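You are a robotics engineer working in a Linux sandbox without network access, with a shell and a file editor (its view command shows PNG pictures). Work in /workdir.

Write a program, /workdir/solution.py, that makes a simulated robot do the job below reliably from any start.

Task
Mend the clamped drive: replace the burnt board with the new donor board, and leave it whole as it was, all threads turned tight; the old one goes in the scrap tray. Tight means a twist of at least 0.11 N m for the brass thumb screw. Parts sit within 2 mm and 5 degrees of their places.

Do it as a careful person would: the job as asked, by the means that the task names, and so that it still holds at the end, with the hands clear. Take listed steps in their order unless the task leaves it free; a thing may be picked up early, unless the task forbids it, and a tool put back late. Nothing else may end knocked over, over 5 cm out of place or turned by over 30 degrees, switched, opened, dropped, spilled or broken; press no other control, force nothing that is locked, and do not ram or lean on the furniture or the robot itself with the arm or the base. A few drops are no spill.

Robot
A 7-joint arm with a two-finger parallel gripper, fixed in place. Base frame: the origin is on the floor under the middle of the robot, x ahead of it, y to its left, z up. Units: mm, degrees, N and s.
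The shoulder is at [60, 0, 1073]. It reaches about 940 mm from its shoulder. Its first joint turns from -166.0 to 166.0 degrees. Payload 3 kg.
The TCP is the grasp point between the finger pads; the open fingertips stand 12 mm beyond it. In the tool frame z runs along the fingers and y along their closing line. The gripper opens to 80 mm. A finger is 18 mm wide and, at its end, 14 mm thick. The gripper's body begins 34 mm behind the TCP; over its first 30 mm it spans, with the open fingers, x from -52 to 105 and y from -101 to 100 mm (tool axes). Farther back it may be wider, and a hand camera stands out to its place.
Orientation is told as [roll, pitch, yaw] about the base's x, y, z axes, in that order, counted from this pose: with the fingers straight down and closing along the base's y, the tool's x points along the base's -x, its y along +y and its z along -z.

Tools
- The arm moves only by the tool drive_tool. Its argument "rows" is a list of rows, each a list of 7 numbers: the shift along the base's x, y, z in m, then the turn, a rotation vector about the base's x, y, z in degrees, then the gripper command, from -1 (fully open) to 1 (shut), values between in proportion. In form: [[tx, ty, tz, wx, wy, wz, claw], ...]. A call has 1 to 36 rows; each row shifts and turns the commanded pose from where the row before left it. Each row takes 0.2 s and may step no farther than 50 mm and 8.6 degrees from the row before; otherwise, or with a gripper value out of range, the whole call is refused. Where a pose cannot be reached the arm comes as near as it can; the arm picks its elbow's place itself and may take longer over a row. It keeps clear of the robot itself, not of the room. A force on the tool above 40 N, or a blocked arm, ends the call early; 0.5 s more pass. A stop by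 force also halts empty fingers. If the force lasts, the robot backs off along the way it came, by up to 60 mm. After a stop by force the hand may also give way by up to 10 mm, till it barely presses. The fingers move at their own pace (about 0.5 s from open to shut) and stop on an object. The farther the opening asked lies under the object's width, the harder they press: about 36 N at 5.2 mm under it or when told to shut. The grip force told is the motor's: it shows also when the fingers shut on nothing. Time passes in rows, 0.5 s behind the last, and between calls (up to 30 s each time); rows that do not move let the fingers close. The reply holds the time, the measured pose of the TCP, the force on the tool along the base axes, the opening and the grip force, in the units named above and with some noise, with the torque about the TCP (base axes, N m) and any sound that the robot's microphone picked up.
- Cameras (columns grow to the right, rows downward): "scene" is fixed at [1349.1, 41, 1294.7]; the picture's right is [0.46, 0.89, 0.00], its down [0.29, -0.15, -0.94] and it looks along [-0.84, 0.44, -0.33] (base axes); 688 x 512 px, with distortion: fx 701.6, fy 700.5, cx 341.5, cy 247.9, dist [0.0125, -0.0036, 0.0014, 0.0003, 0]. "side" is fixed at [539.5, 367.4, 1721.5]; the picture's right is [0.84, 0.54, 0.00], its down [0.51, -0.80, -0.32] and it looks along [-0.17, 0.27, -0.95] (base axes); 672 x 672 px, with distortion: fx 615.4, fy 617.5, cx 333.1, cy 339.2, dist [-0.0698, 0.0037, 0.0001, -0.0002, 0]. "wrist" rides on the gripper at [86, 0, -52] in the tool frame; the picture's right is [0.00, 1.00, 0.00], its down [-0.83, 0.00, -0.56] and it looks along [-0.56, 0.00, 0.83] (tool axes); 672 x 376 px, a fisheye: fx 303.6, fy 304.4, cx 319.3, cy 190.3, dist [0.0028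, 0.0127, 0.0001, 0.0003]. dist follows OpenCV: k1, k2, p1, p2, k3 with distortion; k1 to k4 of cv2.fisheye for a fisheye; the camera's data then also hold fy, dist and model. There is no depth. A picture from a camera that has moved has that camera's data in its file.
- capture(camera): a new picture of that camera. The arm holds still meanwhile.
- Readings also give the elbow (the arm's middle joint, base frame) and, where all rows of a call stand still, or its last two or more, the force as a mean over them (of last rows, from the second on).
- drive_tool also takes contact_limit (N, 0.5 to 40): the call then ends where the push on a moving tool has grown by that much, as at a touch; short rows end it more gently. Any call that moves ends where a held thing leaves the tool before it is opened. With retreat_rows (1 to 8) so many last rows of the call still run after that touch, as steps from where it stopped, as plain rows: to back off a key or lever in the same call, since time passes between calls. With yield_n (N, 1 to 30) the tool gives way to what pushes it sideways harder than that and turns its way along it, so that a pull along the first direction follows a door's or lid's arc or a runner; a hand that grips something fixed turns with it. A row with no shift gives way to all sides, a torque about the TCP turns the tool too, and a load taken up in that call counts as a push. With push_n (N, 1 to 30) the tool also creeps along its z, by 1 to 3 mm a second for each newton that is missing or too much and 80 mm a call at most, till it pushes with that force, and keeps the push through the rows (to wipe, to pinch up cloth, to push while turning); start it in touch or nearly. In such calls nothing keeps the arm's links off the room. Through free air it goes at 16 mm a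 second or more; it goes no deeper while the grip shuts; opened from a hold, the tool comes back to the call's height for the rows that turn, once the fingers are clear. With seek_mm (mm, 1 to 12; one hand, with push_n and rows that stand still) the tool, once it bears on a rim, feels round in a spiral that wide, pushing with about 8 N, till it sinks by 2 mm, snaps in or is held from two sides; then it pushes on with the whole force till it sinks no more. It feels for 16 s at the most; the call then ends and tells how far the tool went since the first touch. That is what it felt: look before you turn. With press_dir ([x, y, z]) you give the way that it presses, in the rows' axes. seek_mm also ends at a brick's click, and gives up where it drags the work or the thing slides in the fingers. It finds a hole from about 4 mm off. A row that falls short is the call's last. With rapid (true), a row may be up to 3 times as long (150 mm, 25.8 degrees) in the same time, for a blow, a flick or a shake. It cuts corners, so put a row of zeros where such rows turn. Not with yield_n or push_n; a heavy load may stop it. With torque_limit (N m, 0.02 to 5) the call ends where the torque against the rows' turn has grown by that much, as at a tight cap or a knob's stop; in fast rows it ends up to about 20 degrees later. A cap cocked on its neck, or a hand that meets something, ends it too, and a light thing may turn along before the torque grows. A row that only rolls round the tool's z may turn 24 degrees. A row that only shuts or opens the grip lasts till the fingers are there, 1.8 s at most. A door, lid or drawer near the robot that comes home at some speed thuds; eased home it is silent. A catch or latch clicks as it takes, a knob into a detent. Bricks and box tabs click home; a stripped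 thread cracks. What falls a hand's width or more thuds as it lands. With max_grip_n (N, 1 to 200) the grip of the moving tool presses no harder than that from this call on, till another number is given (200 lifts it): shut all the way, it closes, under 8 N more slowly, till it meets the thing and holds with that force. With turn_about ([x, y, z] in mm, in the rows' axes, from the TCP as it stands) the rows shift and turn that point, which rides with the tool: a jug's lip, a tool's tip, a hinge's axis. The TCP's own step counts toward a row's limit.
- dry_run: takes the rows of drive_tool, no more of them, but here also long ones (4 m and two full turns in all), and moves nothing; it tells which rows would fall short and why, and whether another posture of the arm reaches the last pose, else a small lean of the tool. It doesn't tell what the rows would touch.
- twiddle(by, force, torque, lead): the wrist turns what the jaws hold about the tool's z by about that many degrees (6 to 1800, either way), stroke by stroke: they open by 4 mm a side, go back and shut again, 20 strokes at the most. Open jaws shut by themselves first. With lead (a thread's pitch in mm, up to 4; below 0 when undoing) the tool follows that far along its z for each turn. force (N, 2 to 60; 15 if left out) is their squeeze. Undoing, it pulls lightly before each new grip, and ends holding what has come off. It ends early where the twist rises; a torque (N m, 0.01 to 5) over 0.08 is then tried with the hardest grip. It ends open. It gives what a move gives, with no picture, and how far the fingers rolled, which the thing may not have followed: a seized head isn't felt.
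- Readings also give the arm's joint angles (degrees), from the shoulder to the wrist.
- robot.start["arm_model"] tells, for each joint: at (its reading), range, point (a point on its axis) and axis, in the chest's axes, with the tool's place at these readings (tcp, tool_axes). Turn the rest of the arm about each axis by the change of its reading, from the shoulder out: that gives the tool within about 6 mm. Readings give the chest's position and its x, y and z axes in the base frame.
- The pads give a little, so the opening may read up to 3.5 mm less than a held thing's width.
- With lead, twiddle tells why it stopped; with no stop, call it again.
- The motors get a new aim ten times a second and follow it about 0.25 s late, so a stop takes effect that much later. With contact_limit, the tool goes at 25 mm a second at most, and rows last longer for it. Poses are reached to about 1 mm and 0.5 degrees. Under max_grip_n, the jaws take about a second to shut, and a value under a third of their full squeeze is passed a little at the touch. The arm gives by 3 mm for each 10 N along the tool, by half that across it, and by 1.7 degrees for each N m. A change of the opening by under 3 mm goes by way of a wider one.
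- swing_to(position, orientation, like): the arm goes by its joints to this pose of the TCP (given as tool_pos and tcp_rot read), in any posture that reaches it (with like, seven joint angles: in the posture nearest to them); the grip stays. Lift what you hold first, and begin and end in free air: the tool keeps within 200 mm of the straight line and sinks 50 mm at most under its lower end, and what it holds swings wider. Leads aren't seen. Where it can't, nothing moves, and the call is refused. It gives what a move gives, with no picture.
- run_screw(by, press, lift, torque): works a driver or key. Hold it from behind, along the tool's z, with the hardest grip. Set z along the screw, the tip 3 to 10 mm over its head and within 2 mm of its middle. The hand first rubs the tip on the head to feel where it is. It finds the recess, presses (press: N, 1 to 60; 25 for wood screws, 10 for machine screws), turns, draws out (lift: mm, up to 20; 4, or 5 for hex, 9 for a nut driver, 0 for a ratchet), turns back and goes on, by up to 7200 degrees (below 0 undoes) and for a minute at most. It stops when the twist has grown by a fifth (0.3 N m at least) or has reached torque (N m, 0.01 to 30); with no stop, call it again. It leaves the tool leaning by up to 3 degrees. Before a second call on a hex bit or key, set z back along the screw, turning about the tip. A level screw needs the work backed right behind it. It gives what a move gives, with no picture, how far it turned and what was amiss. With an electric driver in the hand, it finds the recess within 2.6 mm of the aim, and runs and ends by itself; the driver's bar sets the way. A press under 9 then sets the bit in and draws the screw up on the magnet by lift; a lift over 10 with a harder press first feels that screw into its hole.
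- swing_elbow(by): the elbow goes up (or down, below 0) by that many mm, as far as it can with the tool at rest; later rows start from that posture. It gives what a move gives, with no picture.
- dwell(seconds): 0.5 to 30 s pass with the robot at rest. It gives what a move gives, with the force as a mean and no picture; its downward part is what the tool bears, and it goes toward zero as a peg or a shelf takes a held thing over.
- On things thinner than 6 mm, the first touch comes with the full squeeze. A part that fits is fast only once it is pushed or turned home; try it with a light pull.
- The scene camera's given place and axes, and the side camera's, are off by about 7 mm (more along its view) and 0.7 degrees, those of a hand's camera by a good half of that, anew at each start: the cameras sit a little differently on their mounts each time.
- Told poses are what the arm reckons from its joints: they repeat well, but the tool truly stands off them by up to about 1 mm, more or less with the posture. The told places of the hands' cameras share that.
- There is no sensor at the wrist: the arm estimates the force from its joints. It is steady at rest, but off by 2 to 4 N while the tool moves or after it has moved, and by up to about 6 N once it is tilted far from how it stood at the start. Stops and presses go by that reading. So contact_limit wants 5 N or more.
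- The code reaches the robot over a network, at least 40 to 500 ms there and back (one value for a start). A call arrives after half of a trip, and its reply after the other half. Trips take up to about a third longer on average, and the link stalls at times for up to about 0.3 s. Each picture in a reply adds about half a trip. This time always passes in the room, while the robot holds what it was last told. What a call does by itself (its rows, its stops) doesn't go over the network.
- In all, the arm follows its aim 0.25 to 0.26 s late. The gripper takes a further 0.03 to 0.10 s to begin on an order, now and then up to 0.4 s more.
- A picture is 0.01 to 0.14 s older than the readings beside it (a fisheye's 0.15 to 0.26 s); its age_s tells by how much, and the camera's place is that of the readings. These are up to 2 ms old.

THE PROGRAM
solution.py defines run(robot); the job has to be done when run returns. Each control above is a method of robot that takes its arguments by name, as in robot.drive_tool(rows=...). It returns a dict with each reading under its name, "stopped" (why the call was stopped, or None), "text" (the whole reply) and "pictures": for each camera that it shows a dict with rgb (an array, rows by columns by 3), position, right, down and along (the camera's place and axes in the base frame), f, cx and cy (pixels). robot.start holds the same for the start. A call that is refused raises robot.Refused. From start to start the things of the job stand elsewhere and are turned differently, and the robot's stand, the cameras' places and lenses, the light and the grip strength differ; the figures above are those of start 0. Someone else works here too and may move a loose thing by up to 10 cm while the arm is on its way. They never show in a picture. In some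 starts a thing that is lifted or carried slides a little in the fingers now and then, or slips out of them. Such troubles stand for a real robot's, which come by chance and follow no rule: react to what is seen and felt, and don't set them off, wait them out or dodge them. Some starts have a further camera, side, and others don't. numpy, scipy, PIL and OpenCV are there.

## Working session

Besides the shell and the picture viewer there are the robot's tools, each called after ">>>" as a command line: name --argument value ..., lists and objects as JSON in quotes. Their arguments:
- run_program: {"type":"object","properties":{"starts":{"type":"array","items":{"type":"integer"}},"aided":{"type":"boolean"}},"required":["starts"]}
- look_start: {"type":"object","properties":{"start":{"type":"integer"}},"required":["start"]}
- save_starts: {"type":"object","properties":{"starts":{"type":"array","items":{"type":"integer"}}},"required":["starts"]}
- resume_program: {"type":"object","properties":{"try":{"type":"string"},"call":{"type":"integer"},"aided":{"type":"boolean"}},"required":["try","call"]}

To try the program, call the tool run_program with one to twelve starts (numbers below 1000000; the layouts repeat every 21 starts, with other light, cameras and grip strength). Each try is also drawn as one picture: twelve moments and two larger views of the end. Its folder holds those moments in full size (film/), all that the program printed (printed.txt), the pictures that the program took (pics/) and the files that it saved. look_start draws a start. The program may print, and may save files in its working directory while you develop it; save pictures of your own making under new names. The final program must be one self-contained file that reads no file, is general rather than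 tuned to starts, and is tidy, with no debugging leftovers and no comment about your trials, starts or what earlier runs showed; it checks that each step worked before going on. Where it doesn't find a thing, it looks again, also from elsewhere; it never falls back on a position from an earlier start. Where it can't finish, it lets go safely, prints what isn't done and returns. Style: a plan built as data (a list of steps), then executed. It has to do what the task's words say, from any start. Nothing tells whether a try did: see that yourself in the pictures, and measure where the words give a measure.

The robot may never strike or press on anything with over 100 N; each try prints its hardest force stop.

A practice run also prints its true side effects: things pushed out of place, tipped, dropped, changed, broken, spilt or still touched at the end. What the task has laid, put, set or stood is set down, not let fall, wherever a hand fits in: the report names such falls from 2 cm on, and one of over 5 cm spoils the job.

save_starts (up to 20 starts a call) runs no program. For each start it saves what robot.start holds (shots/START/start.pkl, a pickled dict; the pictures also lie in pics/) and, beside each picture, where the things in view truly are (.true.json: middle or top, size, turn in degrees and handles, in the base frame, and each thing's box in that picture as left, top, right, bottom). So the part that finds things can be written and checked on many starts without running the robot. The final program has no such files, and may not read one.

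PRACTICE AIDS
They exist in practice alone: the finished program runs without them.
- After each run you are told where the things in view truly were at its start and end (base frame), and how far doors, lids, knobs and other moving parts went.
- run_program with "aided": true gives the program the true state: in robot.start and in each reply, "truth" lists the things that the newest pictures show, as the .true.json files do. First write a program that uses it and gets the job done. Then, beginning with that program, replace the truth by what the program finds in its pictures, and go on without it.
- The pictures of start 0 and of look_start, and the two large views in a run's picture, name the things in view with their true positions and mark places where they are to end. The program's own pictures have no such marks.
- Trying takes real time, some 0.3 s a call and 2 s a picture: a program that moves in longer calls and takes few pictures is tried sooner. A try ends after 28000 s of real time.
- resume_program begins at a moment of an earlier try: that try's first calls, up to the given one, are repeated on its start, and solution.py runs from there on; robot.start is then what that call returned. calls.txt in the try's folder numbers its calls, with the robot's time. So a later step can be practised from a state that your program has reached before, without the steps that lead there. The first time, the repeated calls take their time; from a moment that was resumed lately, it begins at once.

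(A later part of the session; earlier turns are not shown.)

```bash
cd /workdir/dev; cat p2_motion.py
```

```text
# ---------------------------------------------------------------- the hand

FINGERTIP = 12.2        # how far the fingertips reach beyond the TCP
WRIST_RANGE = (-195, 105)


class Trouble(Exception):
    """Something went wrong that a new try at the step may mend."""


class Hand:
    """The arm with its gripper and camera.

    The hand's frame lies at the TCP, with z up the fingers, y along their closing line, and x the
    way that the camera looks.
    """

    def __init__(self, robot):
        self.robot, self.reading = robot, robot.start
        self.mount = inv(self.pose) @ told_camera(robot.start["pictures"]["wrist"])    # the camera's pose on it
        self.claw = -1.0
        self.width = None         # of what it holds

    @property
    def pose(self):
        turn = Rotation.from_euler("xyz", self.reading["tcp_rot"], degrees=True)
        return pose(self.reading["tool_pos"], turn.as_rotvec(degrees=True))

    @property
    def gap(self):
        return self.reading["finger_gap"]

    def call(self, control, **args):
        """Runs a control and tells why it stopped, if it did."""
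        self.reading = getattr(self.robot, control)(**args)
        stopped = self.reading["stopped"] or ""
        if self.width and ("left the tool" in stopped or self.gap < self.width - 6):
            self.width = None
            raise Trouble("it slipped out of the fingers")
        return stopped

    def follow(self, path, pause=1, **limits):
        """Goes through the poses, one in each row; tells whether one of the limits ended the move."""
        rows = [[*(origin(b) - origin(a)) / 1000, *turn_between(a, b)] for a, b in zip([self.pose] + path, path)]
        rows = [[*map(float, row), self.claw] for row in rows + [[0] * 6] * pause]
        for first in range(0, len(rows), 36):
            stopped = self.call("drive_tool", rows=rows[first:first + 36], **limits)
            if "as much as was asked" in stopped:
                return True
            if stopped:
                raise Trouble(f"the arm {stopped}")
        return False

    def move(self, goal, pace=35.0, **limits):
        """Goes straight to a pose, turning the way round that the wrist allows."""
        now = self.pose
        spin = wrap(heading(goal) - heading(now))
        wrist = self.reading["joint angles"][6] - spin
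        if abs(spin) > 90 and not WRIST_RANGE[0] < wrist < WRIST_RANGE[1]:
            spin -= 360 * np.sign(spin)
        lean, shift = turn_between(level((0, 0, 0), spin) @ now, goal), origin(goal) - origin(now)
        count = int(max(norm(shift) / pace, (abs(spin) + norm(lean)) / min(8.0, pace))) + 1
        path = [pose(turn=lean * part) @ level((0, 0, 0), spin * part) @ now for part in np.arange(1, count + 1) / count]
        for number, step in enumerate(path, 1):
            step[:3, 3] = origin(now) + shift * number / count
        return self.follow(path, **limits)

    def travel(self, goal, height):
        """Goes to a pose: up to this height first, if it is below, then across, then down."""
        if self.pose[2, 3] < height - 2:
            self.move(up(height - self.pose[2, 3]) @ self.pose)
        if goal[2, 3] < height - 2:
            self.move(up(height - goal[2, 3]) @ goal)
        self.move(goal)

    def feel(self, goal):
        """Creeps toward a pose; tells whether something stopped it, twice at the same place."""
        met = None
        for _ in range(6):
            if not self.move(goal, pace=2.0, contact_limit=6):
                return False
            if met is not None and norm(origin(self.pose) - met) < 0.8:
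                break
            met = origin(self.pose)
        return True

    def open(self, gap):
        self.width, self.claw = None, float(np.clip(1 - gap / 40, -1, 1))
        self.follow([], pause=3)

    def grip(self, width, force):
        """Shuts the fingers on a thing of about this width."""
        self.claw = 1.0
        self.follow([], pause=7, max_grip_n=force)
        found = self.gap
        if not width - 4 < found < width + 2:
            self.open(max(found, width) + 8)
            raise Trouble(f"the fingers shut to {found:.0f} mm on a thing of {width:.0f} mm")
        self.width = found

    def twiddle(self, by, **how):
        """Turns a screw, clockwise if by is above 0; tells why it stopped and how far it went."""
        self.width = None
        stopped = self.call("twiddle", by=by, lead=float(np.sign(by)) * PITCH, **how)
        self.claw = 1 - self.gap / 40
        if "still held" in stopped:
            self.width, self.claw = self.gap, 1.0
        return stopped, self.reading.get("fingers rolled", 0.0)

    def look(self):
        blocks = []
        for side in (-1, 1):
            for inner, outer, half, low, high in ((0.3, 15, 10, -12.5, 12), (6, 34, 12, 9, 50)):
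                near, far = sorted([side * (self.gap / 2 + inner), side * (self.gap / 2 + outer)])
                blocks.append((self.pose, np.array([[-half, near, low], [half, far, high]])))
        return View(self.robot.capture(camera="wrist")["pictures"]["wrist"], self.pose @ self.mount, blocks)


# ---------------------------------------------------------------- the job

BOARD_WIDTH, BOARD_SQUEEZE, BOARD_BITE = 2 * BOARD_HALF[0], 25, 4.6
SCREW_WIDTH, SCREW_BITE, FULL_SQUEEZE = 2 * HEAD_RADIUS, 10.2, 200
TIGHT = 0.11            # N m
OVERVIEW = 240.0        # how high the hand stands over a thing to see all round it

# How a held thing may have slid and swung between the pads.
SLIDES = [pose((x, 0, z), (0, swing, 0)) for swing in (0, -9, 9) for z in (0, -3.5) for x in (0, -3.5, 3.5, -7, 7)]


def lookout(at, height, yaw):
    """The hand's pose, so high over a thing, that has the thing in the middle of the picture."""
    return level(origin(at) + [0, 0, height], yaw) @ pose((min(0.0, 54 - 0.62 * height), 0, 0))


def nearest_yaw(yaw, wanted, period):
    return yaw + period * round((wanted - yaw) / period)


class Job:
    """What is known of the work place, and the actions and checks that the plan is made of."""

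    def __init__(self, robot):
        self.robot, self.hand = robot, Hand(robot)
        self.where = {}           # each thing's pose when it was last seen, by name
        self.mat = USUAL_BENCH
        self.yaw = 0.0            # the hand's heading for work at the drive
        self.held = None          # the thing last gripped
        self.hold = None          # its pose in the hand's frame

    @property
    def seat(self):
        return self.where[DRIVE.name]

    @property
    def holding(self):
        return self.held if self.hand.width else None

    def screw_seat(self, raised=0.0):
        return level(apply(self.seat, (*SCREW_HOLE, SHOULDER + raised)), self.yaw)

    # ------------------------------------------------------------ seeing

    def look(self):
        """A new picture. It also tells anew how the held thing sits between the fingers."""
        view = self.hand.look()
        if self.holding:
            screw = self.holding is SCREW
            model, slack = (screw_model, (3, 1, 3, 1, 6, 0)) if screw else (self.held.model, (3, 3, 3, 4, 2, 2))
            found = best_fit(view, model, (self.hand.pose @ slide @ self.hold for slide in SLIDES), slack)
            view.hold_seen = found.quality > GOOD
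            if view.hold_seen:
                self.hold = inv(self.hand.pose) @ found.pose
            view.blocks.append((self.hand.pose @ self.hold, SCREW_BOX if screw else BOARD_BOX))
        return view

    def guesses(self, thing, view):
        """Where a thing may be: first where it was, then wherever the picture has its colour."""
        if thing.name in self.where:
            yield self.where[thing.name]
        x, y, _ = apply(self.hand.pose, (50, 0, 0))
        for height in thing.heights:
            for _, guess in search(view, thing, (x, y, self.mat + height), 330):
                yield guess
                if thing.shape is board_shape:
                    yield guess @ level((0, 0, 0), 180)

    def sees(self, thing, view):
        found = best_fit(view, thing.model, self.guesses(thing, view), thing.slack)
        if found.quality > GOOD:
            self.where[thing.name] = found.pose
        return found.quality > GOOD

    def find(self, thing, view=None):
        """Finds a thing in the picture given, else from above its last place, else from all round."""
        if view and self.sees(thing, view):
            return self.where[thing.name]
        last = self.where.get(thing.name)
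        spots = [] if last is None else [lookout(last, 70, self.yaw), lookout(last, 140, self.yaw)]
        spots += [lookout(level(origin(self.seat), self.yaw) @ pose((ahead, aside, 0)), OVERVIEW, self.yaw + turn)
                  for ahead, aside, turn in ((0, 50, 0), (-100, 0, 0), (-50, 200, 0), (-50, -120, 0), (0, 50, 50))]
        for spot in spots:
            self.travel(spot)
            if self.sees(thing, self.look()):
                return self.where[thing.name]
        raise Trouble(f"the {thing.name} is not to be seen")

    def mark_drive(self, view):
        """The drive's pose as this very picture tells it, so that the arm's own errors cancel."""
        found = fit(view, drive_model, self.seat, (1, 1, 0, 0, 0, 0.1), (4, 2))
        return found.pose if found.quality > GOOD - 0.2 else self.seat

    # ------------------------------------------------------------ moving

    def travel(self, goal):
        """Takes the hand to a pose, over everything on the mat; what it holds goes no higher than it must."""
        height = self.mat + 80
        if self.holding:
            box = SCREW_BOX * [0.2, 0.2, 1] if self.holding is SCREW else BOARD_BOX
            corners = np.array(np.meshgrid(*box.T)).reshape(3, -1).T
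            lowest = min(apply(at @ self.hold, corners)[:, 2].min() - at[2, 3] for at in (goal, self.hand.pose))
            height = self.seat[2, 3] + PIN_TOP + 4.5 - min(lowest, -FINGERTIP)
        if apart(goal, self.hand.pose) < 6 and abs(wrap(heading(goal) - heading(self.hand.pose))) < 10:
            self.hand.move(goal)
        else:
            self.hand.travel(goal, height)

    def approach(self, thing, heights, facing):
        """Comes down over a thing, looking again at each height till it is seen to stay in place."""
        at = self.where[thing.name] if thing.name in self.where else self.find(thing)
        heights = list(heights)
        for _ in range(8):
            self.travel(lookout(at, heights[0], facing(at)))
            before, at = at, self.find(thing, self.look())
            if norm(origin(at) - origin(before)) < 4 and self.hand.pose[2, 3] < at[2, 3] + heights[0] + 10:
                heights.pop(0)
            if not heights:
                return at
        raise Trouble(f"the {thing.name} doesn't keep its place")

    def take(self, thing, at, width, squeeze):
        self.hand.grip(width, squeeze)
        self.held, self.hold = thing, inv(self.hand.pose) @ at
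        self.hand.move(up(8) @ self.hand.pose, pace=2.5)

    def bring(self, base, target_on, heights):
        """Carries the held thing to the pose target_on(pose of base), and lowers it till it bears.

        It looks again at each of the heights over that pose. Tells how far above it the thing stays.
        """
        at = self.where[base.name] if base.name in self.where else self.find(base)
        heights = list(heights)
        for _ in range(8):
            self.travel(up(heights[0]) @ target_on(at) @ inv(self.hold))
            view = self.look()
            at = self.mark_drive(view) if base is DRIVE else self.find(base, view)
            target = target_on(at)
            if view.hold_seen and norm(origin(up(heights[0]) @ target) - origin(self.hand.pose @ self.hold)) < 2.5:
                if len(heights) == 1:
                    self.hand.move(up(heights[0] - 1) @ target @ inv(self.hold), pace=2)
                    self.hand.feel(up(-4) @ target @ inv(self.hold))
                    return (self.hand.pose @ self.hold)[2, 3] - target[2, 3]
                heights.pop(0)
        raise Trouble(f"the {self.held.name} can't be lined up with the {base.name}")

    def back_off(self, trouble):
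        self.hand.move(up(8) @ self.hand.pose, pace=4)
        raise Trouble(trouble)

    def ready(self, gap=None):
        """Lifts the empty hand clear of everything and opens it."""
        if self.hand.pose[2, 3] < self.mat + 73:
            self.hand.move(up(self.mat + 80 - self.hand.pose[2, 3]) @ self.hand.pose)
        if gap:
            self.hand.open(gap)

    def release(self, gap):
        self.where[self.held.name] = self.hand.pose @ self.hold
        self.hand.open(gap)
        self.hand.move(self.hand.pose @ up(25), pace=8)

    # ------------------------------------------------------------ finding the drive

    def leads(self):
        """Places where a green board may lie: in the first pictures, then in a sweep round the robot."""
        def seen_in(pictures):
            found = [hit for picture in pictures.values()
                     for hit in search(View(picture), DRIVE, (0, 0, self.mat + SEAT_HEIGHT), 950, step=4)]
            return [at for _, at in sorted(found, key=lambda hit: -hit[0]) if 300 < norm(at[:2, 3]) < 980][:3]

        yield from seen_in(self.robot.start["pictures"])
        x, y, z = self.robot.start["tool_pos"]
        for turn in (0, -35, -70, 35):
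            bearing = np.degrees(np.arctan2(y, x)) + turn
            self.hand.move(level((0, 0, z), bearing) @ pose((np.hypot(x, y), 0, 0)))
            yield from seen_in(self.robot.capture(camera="wrist")["pictures"])

    def find_drive(self):
        for lead in self.leads():
            bearing = np.degrees(np.arctan2(lead[1, 3], lead[0, 3]))
            self.hand.travel(lookout(lead, OVERVIEW, bearing), lead[2, 3] + OVERVIEW)
            if self.sees(DRIVE, self.look()):
                self.mat = self.seat[2, 3] - SEAT_HEIGHT
                self.yaw = nearest_yaw(heading(self.seat) + 90, bearing + 20, 180)
                return
        raise Trouble("no drive with a green board is to be seen")

    def measure_drive(self):
        """Calibrates the hand's camera on the drive from several sides, and feels the drive's height."""
        sightings, mount, miss = [], self.hand.mount, np.inf
        for height, turn in ((OVERVIEW, 0), (80, -65), (80, 65), (90, 0), (45, 0)):
            self.travel(lookout(self.seat, height, self.yaw + turn))
            view = self.look()
            if self.sees(DRIVE, view):
                sightings.append((self.hand.pose, view, self.seat))
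                self.hand.mount, self.where[DRIVE.name], miss = calibrate(sightings, DRIVE.model, mount)
                self.mat = self.seat[2, 3] - SEAT_HEIGHT
        if len(sightings) < 4 or miss > 0.8:
            raise Trouble("the pictures of the drive don't agree")
        self.yaw = nearest_yaw(heading(self.seat) + 90, self.yaw, 180)
        astride = level(origin(self.seat), self.yaw) @ up(FINGERTIP + DRIVE_TOP)
        self.hand.open(BOARD_WIDTH + 12)
        self.hand.move(up(20) @ astride)
        if not self.hand.feel(up(-18) @ astride):
            raise Trouble("the fingers don't meet the drive")
        height = self.hand.pose[2, 3] - FINGERTIP - DRIVE_TOP
        self.hand.move(up(40) @ self.hand.pose)
        self.hand.mount, self.where[DRIVE.name], _ = calibrate(sightings, DRIVE.model, mount, height)
        self.mat = height - SEAT_HEIGHT
        self.where[BURNT.name], self.where[SCREW.name] = self.seat, self.screw_seat()
        lookout_pose, overview, _ = sightings[0]
        overview.camera = lookout_pose @ self.hand.mount
        for thing in (REST, TRAY, DONOR):
            self.sees(thing, overview)

    # ------------------------------------------------------------ the boards

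    def across(self, board):
        """The hand's heading that shuts the fingers across a board's width."""
        return nearest_yaw(heading(board) + 90, self.yaw, 180)

    def take_board(self, board):
        self.ready(BOARD_WIDTH + 12)
        at = self.approach(board, (90, 50), self.across)
        grasp = at @ level((0, 0, FINGERTIP - BOARD_BITE), self.across(at) - heading(at))
        self.hand.move(grasp @ up(14))
        if self.hand.feel(grasp) and (inv(grasp) @ self.hand.pose)[2, 3] > BOARD_BITE - 0.6:
            self.back_off(f"the fingers can't get down beside the {board.name}")
        self.take(board, at, BOARD_WIDTH, BOARD_SQUEEZE)

    def scrap_board(self):
        def on_floor(tray):
            yaw = nearest_yaw(heading(tray), self.yaw + heading(self.hold), 180)
            return level(origin(tray) - [0, 0, TRAY_DEPTH - BOARD_THICK], yaw)

        if not self.holding:
            self.take_board(BURNT)
        if self.bring(TRAY, on_floor, (38,)) > 8:
            self.back_off("the burnt board doesn't go down into the tray")
        self.release(BOARD_WIDTH + 5)

    def board_is_scrapped(self):
        self.ready()
        self.travel(lookout(self.where[BURNT.name], 90, self.yaw))
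        view = self.look()
        board, tray = self.find(BURNT, view), self.find(TRAY, view)
        corners = apply(inv(tray) @ board, [(x, y, 0) for x in BOARD_BOX[:, 0] for y in BOARD_BOX[:, 1]])
        return np.all(abs(corners[:, :2]) < TRAY_HALF + 1) and corners[:, 2].mean() < -4

    def seat_donor(self):
        if not self.holding:
            self.take_board(DONOR)
        if self.bring(DRIVE, lambda seat: seat, (14, 7.5)) > 2.2:
            self.back_off("the donor board doesn't go down over its pins")
        self.release(BOARD_WIDTH + 10)

    def donor_is_seated(self):
        self.ready()
        self.travel(lookout(self.seat, 55, self.yaw))
        view = self.look()
        off = inv(self.mark_drive(view)) @ self.find(DONOR, view)
        return norm(origin(off)) < 1.4 and abs(heading(off)) < 2 and tilt(off) < 1.5

    # ------------------------------------------------------------ the screw

    def screw_height(self):
        """How far the screw stands out of its seat in the drive; None if it isn't in that hole."""
        self.ready(SCREW_WIDTH + 16)
        self.travel(lookout(self.screw_seat(), 22, self.yaw))
        view = self.look()
        seat = self.mark_drive(view) @ inv(self.seat) @ self.screw_seat()
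        found = fit(view, standing_screw_model, up(1.5) @ seat, (0.1, 0.3, 3, 0, 0, 0))
        return found.pose[2, 3] - seat[2, 3] if found.quality > GOOD else None

    def twiddle(self, raised, by, **how):
        """Turns the screw in the drive till twiddling stops by itself, centring the hand in between."""
        for _ in range(6):
            grasp = self.screw_seat(raised + FINGERTIP - SCREW_BITE)
            self.hand.move(level(origin(grasp), heading(self.hand.pose)), pace=5)
            stopped, rolled = self.hand.twiddle(by, **how)
            if stopped:
                return
            raised = np.clip(raised - PITCH * rolled / 360, 0, THREAD_DEPTH)
        raise Trouble("the screw turns and turns")

    def undo_screw(self, raised):
        self.twiddle(raised, -720, force=40)
        if not self.hand.width:
            raise Trouble("the screw doesn't come off")
        self.hand.grip(SCREW_WIDTH, FULL_SQUEEZE)
        self.held, self.hold = SCREW, up(SCREW_BITE - FINGERTIP)

    def take_screw(self):
        self.ready(SCREW_WIDTH + 16)
        at = level(origin(self.approach(SCREW, (50, 22), lambda _: self.yaw)), self.yaw)
        self.hand.move(at @ up(12))
        self.hand.move(at @ up(FINGERTIP - SCREW_BITE), pace=4)
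        self.take(SCREW, at, SCREW_WIDTH, FULL_SQUEEZE)

    def park_screw(self):
        if not self.holding:
            raised = self.screw_height()
            self.take_screw() if raised is None else self.undo_screw(raised)
        if self.bring(REST, lambda rest: level(apply(rest, (0, 0, REST_BOSS + SHOULDER)), self.yaw), (24, 9)) > 2.5:
            self.back_off("the screw's tip misses the hole of its rest")
        self.release(SCREW_WIDTH + 16)

    def screw_is_parked(self):
        self.ready()
        self.travel(lookout(self.where[REST.name], 70, self.yaw))
        return apart(self.find(SCREW, self.look()), self.where[REST.name]) < 3

    def start_screw(self):
        """Sets the held screw into its thread and gives it its first part turn, about its own axis."""
        def in_mouth(seat):
            return level(apply(seat, (*SCREW_HOLE, SHOULDER + THREAD_DEPTH)), self.yaw)

        if self.bring(DRIVE, in_mouth, (12, 6)) > 1.2:
            self.back_off("the screw's tip misses its thread")
        axis = level(origin(self.hand.pose @ self.hold))
        self.hand.follow([axis @ level((0, 0, -0.8), -turn) @ inv(axis) @ self.hand.pose for turn in range(0, 121, 6)])
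        if not self.hand.move(up(4) @ self.hand.pose, pace=0.7, contact_limit=5):
            self.back_off("the screw's thread hasn't caught")
        self.hand.open(SCREW_WIDTH + 12)

    def refit_screw(self):
        raised = None if self.holding else self.screw_height()
        if raised is None:
            if not self.holding:
                self.take_screw()
            self.start_screw()
            raised = THREAD_DEPTH
        self.twiddle(raised, 720, force=20, torque=0.15)

    def screw_is_home(self):
        raised = self.screw_height()
        return raised is not None and raised < 0.8

    def tighten_screw(self):
        grasp = self.screw_seat(FINGERTIP - SCREW_BITE) @ level((0, 0, 0), 50)
        self.hand.move(up(15) @ grasp)
        self.hand.move(grasp, pace=4)
        self.hand.grip(SCREW_WIDTH, FULL_SQUEEZE)
        self.hand.move(self.hand.pose @ level((0, 0, 0), -100), pace=2)
        self.hand.open(SCREW_WIDTH + 16)

    # ------------------------------------------------------------ ending

    def withdraw(self):
        """Sets down whatever is still held, and takes the hand up and away from the work."""
        if self.holding:
            self.hand.feel(up(self.mat - self.hand.pose[2, 3]) @ self.hand.pose)
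            self.hand.open(self.hand.gap + 6)
        if DRIVE.name in self.where:
            self.ready()
            self.travel(lookout(self.seat, OVERVIEW, self.yaw))


# ---------------------------------------------------------------- the plan

# A step without a check of its own checks its work as it goes. Each is tried till its check holds.
Step = namedtuple("Step", "aim action check tries")
PLAN = [
    Step("find the drive", Job.find_drive, None, 2),
    Step("measure the drive's place", Job.measure_drive, None, 3),
    Step("undo the thumb screw and stand it in its rest", Job.park_screw, Job.screw_is_parked, 6),
    Step("lay the burnt board in the scrap tray", Job.scrap_board, Job.board_is_scrapped, 6),
    Step("seat the donor board on the drive", Job.seat_donor, Job.donor_is_seated, 7),
    Step("turn the thumb screw in", Job.refit_screw, Job.screw_is_home, 7),
    Step("tighten the thumb screw", Job.tighten_screw, Job.screw_is_home, 3),
]


def carry_out(job, step):
    for _ in range(step.tries):
        try:
            step.action(job)
            if step.check is None or step.check(job):
                return True
            print(f"Trying to {step.aim}: the check fails.")
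        except (Trouble, job.robot.Refused) as trouble:
            print(f"Trying to {step.aim}: {trouble}.")
    return False


def run(robot):
    job = Job(robot)
    left = list(PLAN)
    while left and carry_out(job, left[0]):
        left.pop(0)
    try:
        job.withdraw()
    except (Trouble, robot.Refused) as trouble:
        print(f"Trying to take the hand away: {trouble}.")
    print("Not done: " + "; ".join(step.aim for step in left) + "." if left else "The drive is mended.")
```

```bash
cd /workdir/dev; cat off.py; echo ------; cat dbg.py; echo ------; cat x_base.py; echo -----; cat mont.py; echo ----; cat x1.py; ls ../runs | tail -30
```

```text
import pickle,glob,os,sys,time
exec(open('/workdir/dev/p1_vision.py').read()); exec(open('/workdir/dev/p2_motion.py').read())
from mont import mont
np.set_printoptions(precision=2,suppress=True,linewidth=160)
class FakeRobot:
    def __init__(s,d): s.start=d
    def capture(s,camera): return s.start
def load(run,tag,mount=None):
    d=pickle.load(open(f'/workdir/runs/{run}/snap_{tag}.pkl','rb')); h=Hand(FakeRobot(d))
    m=d.get('mount',np.eye(4)) if mount is None else mount
    h.mount=m if norm(origin(m))>50 else h.mount@m
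    v=h.look(); v.rgb=d['pictures']['wrist']['rgb']; v.hand=h; v.d=d
    v.T={t['name']:t for t in d.get('truth',[]) if 'centre' in t}
    return v
def draw(v,items,scale=2,crop=None,gain=1.0):
    im=cv2.resize(np.clip(v.layers['rgb'][:,:,::-1]*gain,0,255).astype(np.uint8),None,fx=scale,fy=scale,interpolation=cv2.INTER_CUBIC); allp=[]
    for model,at in items:
        for m in gather(v,model,at,3):
            if not len(m.points): continue
            px=v.project(apply(at,m.points)); e=misses(v,m,at); allp.append(px)
            for p,ee,w in zip(px,e,m.weights):
                cv2.circle(im,tuple(np.round((p+0.5)*scale-0.5).astype(int)),1,(255,255,255) if abs(ee)<1.3 and w>0.15 else (255,0,255),-1)
    if crop is not None:
        c=((np.concatenate(allp).min(0)+np.concatenate(allp).max(0))/2*scale).astype(int); h=np.array(crop)*scale//2
        im=cv2.copyMakeBorder(im,h[1],h[1],h[0],h[0],0)[c[1]:c[1]+2*h[1],c[0]:c[0]+2*h[0]]
    return im
RUNS=sorted(os.path.basename(r) for r in glob.glob('/workdir/runs/01[01]_*'))
------


# ================================================================ development logging
import builtins, pickle, time, traceback, sys
_f = open('log.txt', 'w')
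def log(*a):
    builtins.print(*a, file=_f); _f.flush()
def print(*a):
    builtins.print(*a); log('PRINT', *a)
np.set_printoptions(precision=2, suppress=True, linewidth=200)
_T = {}; _n = [0, 0]
_N = {'thumb screw': 'brass thumb screw', 'drive': None}
_DZ = {'burnt board': -2.9, 'donor board': -2.9, 'thumb screw': 12, 'screw rest': -1, 'scrap tray': 10}
def _upd(l):
    for t in l.get('truth', []) or []:
        if 'centre' in t and t['name'] in ('burnt board', 'donor board', 'brass thumb screw', 'screw rest', 'scrap tray', 'board rest'):
            _T[t['name']] = t
def _tr(name):
    t = _T.get(_N.get(name, name))
    return '' if not t else 'true %s y%.0f t%.0f' % (t['centre'], t['yaw'], t['tilt'])
def _ps(name, m):
    return '%s y%.1f t%.1f' % (apply(m, (0, 0, -_DZ.get(name, 0))), heading(m), tilt(m))
def _who():
    return '<'.join(f.name for f in traceback.extract_stack()[::-1] if not f.name.startswith(('_', '<')) and f.name not in ('follow', 'run', 'carry_out', 'call') and 'solution' in f.filename)[:60]
_call = Hand.call
def _c(self, control, **args):
    _n[0] += 1
    try:
        return _call(self, control, **args)
    finally:
        l = self.reading; _upd(l)
        log('%3d' % _n[0], control[:5], _who(), 't%.0f' % l['clock'], l['tool_pos'], l['tcp_rot'], 'g', l['finger_gap'], 'F', l['force'], 'Mz', l['moment'][2], (l['stopped'] or '')[:70], l.get('fingers rolled', ''))
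Hand.call = _c
_look = Hand.look
def _l(self):
    cap = self.robot.capture; got = {}
    class R:
        def capture(s, **k):
            got.update(cap(**k)); return got
    r = self.robot; self.robot = R()
    try: v = _look(self)
    finally: self.robot = r
    _n[0] += 1; _n[1] += 1; _upd(got)
    pickle.dump({**self.reading, **got, 'mount': self.mount}, open('snap_%03d.pkl' % _n[0], 'wb'))
    log('%3d' % _n[0], 'LOOK', _who())
    return v
Hand.look = _l
_jl = Job.look
def _j(self):
    v = _jl(self)
    if self.holding: log('      HOLD', self.held.name, getattr(v, 'hold_seen', None), origin(self.hold), Rotation.from_matrix(self.hold[:3, :3]).as_euler('ZYX', degrees=True), 'at', _ps(self.held.name, self.hand.pose @ self.hold), _tr(self.held.name))
    return v
Job.look = _j
_bf = best_fit; _q = [0]
def best_fit(*a):
    r = _bf(*a); _q[0] = r.quality; return r
_sees = Job.sees
def _s(self, thing, view):
    t0 = time.process_time(); r = _sees(self, thing, view)
    log('      SEES', thing.name, r, 'q%.2f' % _q[0], _ps(thing.name, self.where[thing.name]) if r else '', _tr(thing.name), '%.1fs' % (time.process_time() - t0))
    return r
Job.sees = _s
def _wrap(name, show):
    f = getattr(Job, name)
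    def _w(self, *a, **k):
        r = f(self, *a, **k); log('      ' + name.upper(), show(self, r)); return r
    setattr(Job, name, _w)
_wrap('mark_drive', lambda s, r: origin(r) - origin(s.seat))
_wrap('bring', lambda s, r: '%.2f %s' % (r, _tr(s.held.name)))
_wrap('screw_height', lambda s, r: '%s %s' % (r, _tr('thumb screw')))
_co = carry_out
def carry_out(job, step):
    log('=====', step.aim); r = _co(job, step)
    if step.aim.startswith('measure'): log('      MOUNT', origin(job.hand.mount), Rotation.from_matrix(job.hand.mount[:3, :3]).as_euler('xyz', degrees=True), 'seat', _ps('', job.seat))
    return r
------


class Exp:
    def __init__(s, robot, seat=None):
        s.r = robot; s.f = open('log.txt', 'w'); s.n = 0
        if 'wrist' not in robot.start.get('pictures', {}):
            robot.start['pictures'] = robot.capture(camera='wrist')['pictures']
        s.h = Hand(robot); s.h.claw = 1 - s.h.gap / 40
    def log(s, *a): print(*a, file=s.f); s.f.flush()
    def st(s, tag=''):
        l = s.h.reading; s.log(tag, l['tool_pos'], l['tcp_rot'], l['finger_gap'], l['force'], l['stopped'])
    def shot(s, cam='wrist'):
        import pickle
        r = s.r.capture(camera=cam); s.n += 1
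        pickle.dump({**s.h.reading, **r}, open('snap_%03d.pkl' % s.n, 'wb'))
        t = [t for t in r.get('truth', []) if t['name'] == 'brass thumb screw' and 'centre' in t]
        s.log('shot', s.n, cam, t and {k: v for k, v in t[0].items() if k not in ('name', 'box')})
        return t[0] if t else None
np.set_printoptions(precision=2, suppress=True, linewidth=200)
-----
import sys,pickle,cv2,numpy as np
def load(f):
    if f.endswith('.pkl'):
        d=pickle.load(open(f,'rb')); return list(d['pictures'].values())[0]['rgb'][:,:,::-1].copy()
    return cv2.imread(f)
def mont(files,out,cols=2,scale=1.4,crop=None):
    ims=[]
    for f in files:
        im=load(f) if isinstance(f,str) else f
        if crop: im=im[crop[1]:crop[3],crop[0]:crop[2]]
        im=cv2.resize(im,None,fx=scale,fy=scale,interpolation=cv2.INTER_CUBIC)
        if isinstance(f,str): cv2.putText(im,f.split('/')[-1],(5,16),0,0.5,(0,255,255),1)
        ims.append(im)
    h=max(i.shape[0] for i in ims);w=max(i.shape[1] for i in ims)
    rows=(len(ims)+cols-1)//cols
    W=np.zeros((rows*h,cols*w,3),np.uint8)
    for k,i in enumerate(ims): W[k//cols*h:k//cols*h+i.shape[0],k%cols*w:k%cols*w+i.shape[1]]=i
    cv2.imwrite(out,W)
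if __name__=='__main__':
    mont(sys.argv[4:],sys.argv[1],int(sys.argv[2]),float(sys.argv[3]))
----
def run(robot):
    e = Exp(robot); h = e.h
    h.move(level((337, 578, 830), 90)); e.shot()
    h.open(0)
    h.move(level((337, 600, 830), 90)); h.move(level((337, 600, 752 + 16 + 12.2), 90)); e.shot(); e.shot('scene')
    for y in (585, 578, 571, 564, 557, 550):
        h.move(level((337, y, 752 + 16 + 12.2), 90), pace=3); e.st(); e.shot()
    h.move(level((337, 570, 830), 90)); e.shot()
    h.open(30)
    h.move(level((600, 400, 1000), 60)); e.shot('scene')
    h.move(level((600, 400, 1000), 150)); e.shot('scene')
011_start14
011_start6
011_start7
011_start8
012_start1
013_start1
013_start2
014_start10
014_start13
014_start2
014_start3
014_start6
015_start0
015_start10
015_start12
015_start14
015_start15
015_start16
015_start17
015_start18
015_start19
015_start3
015_start7
015_start8
016_start17
017_start0
018_start12
018_start3
019_start12
020_start14
```

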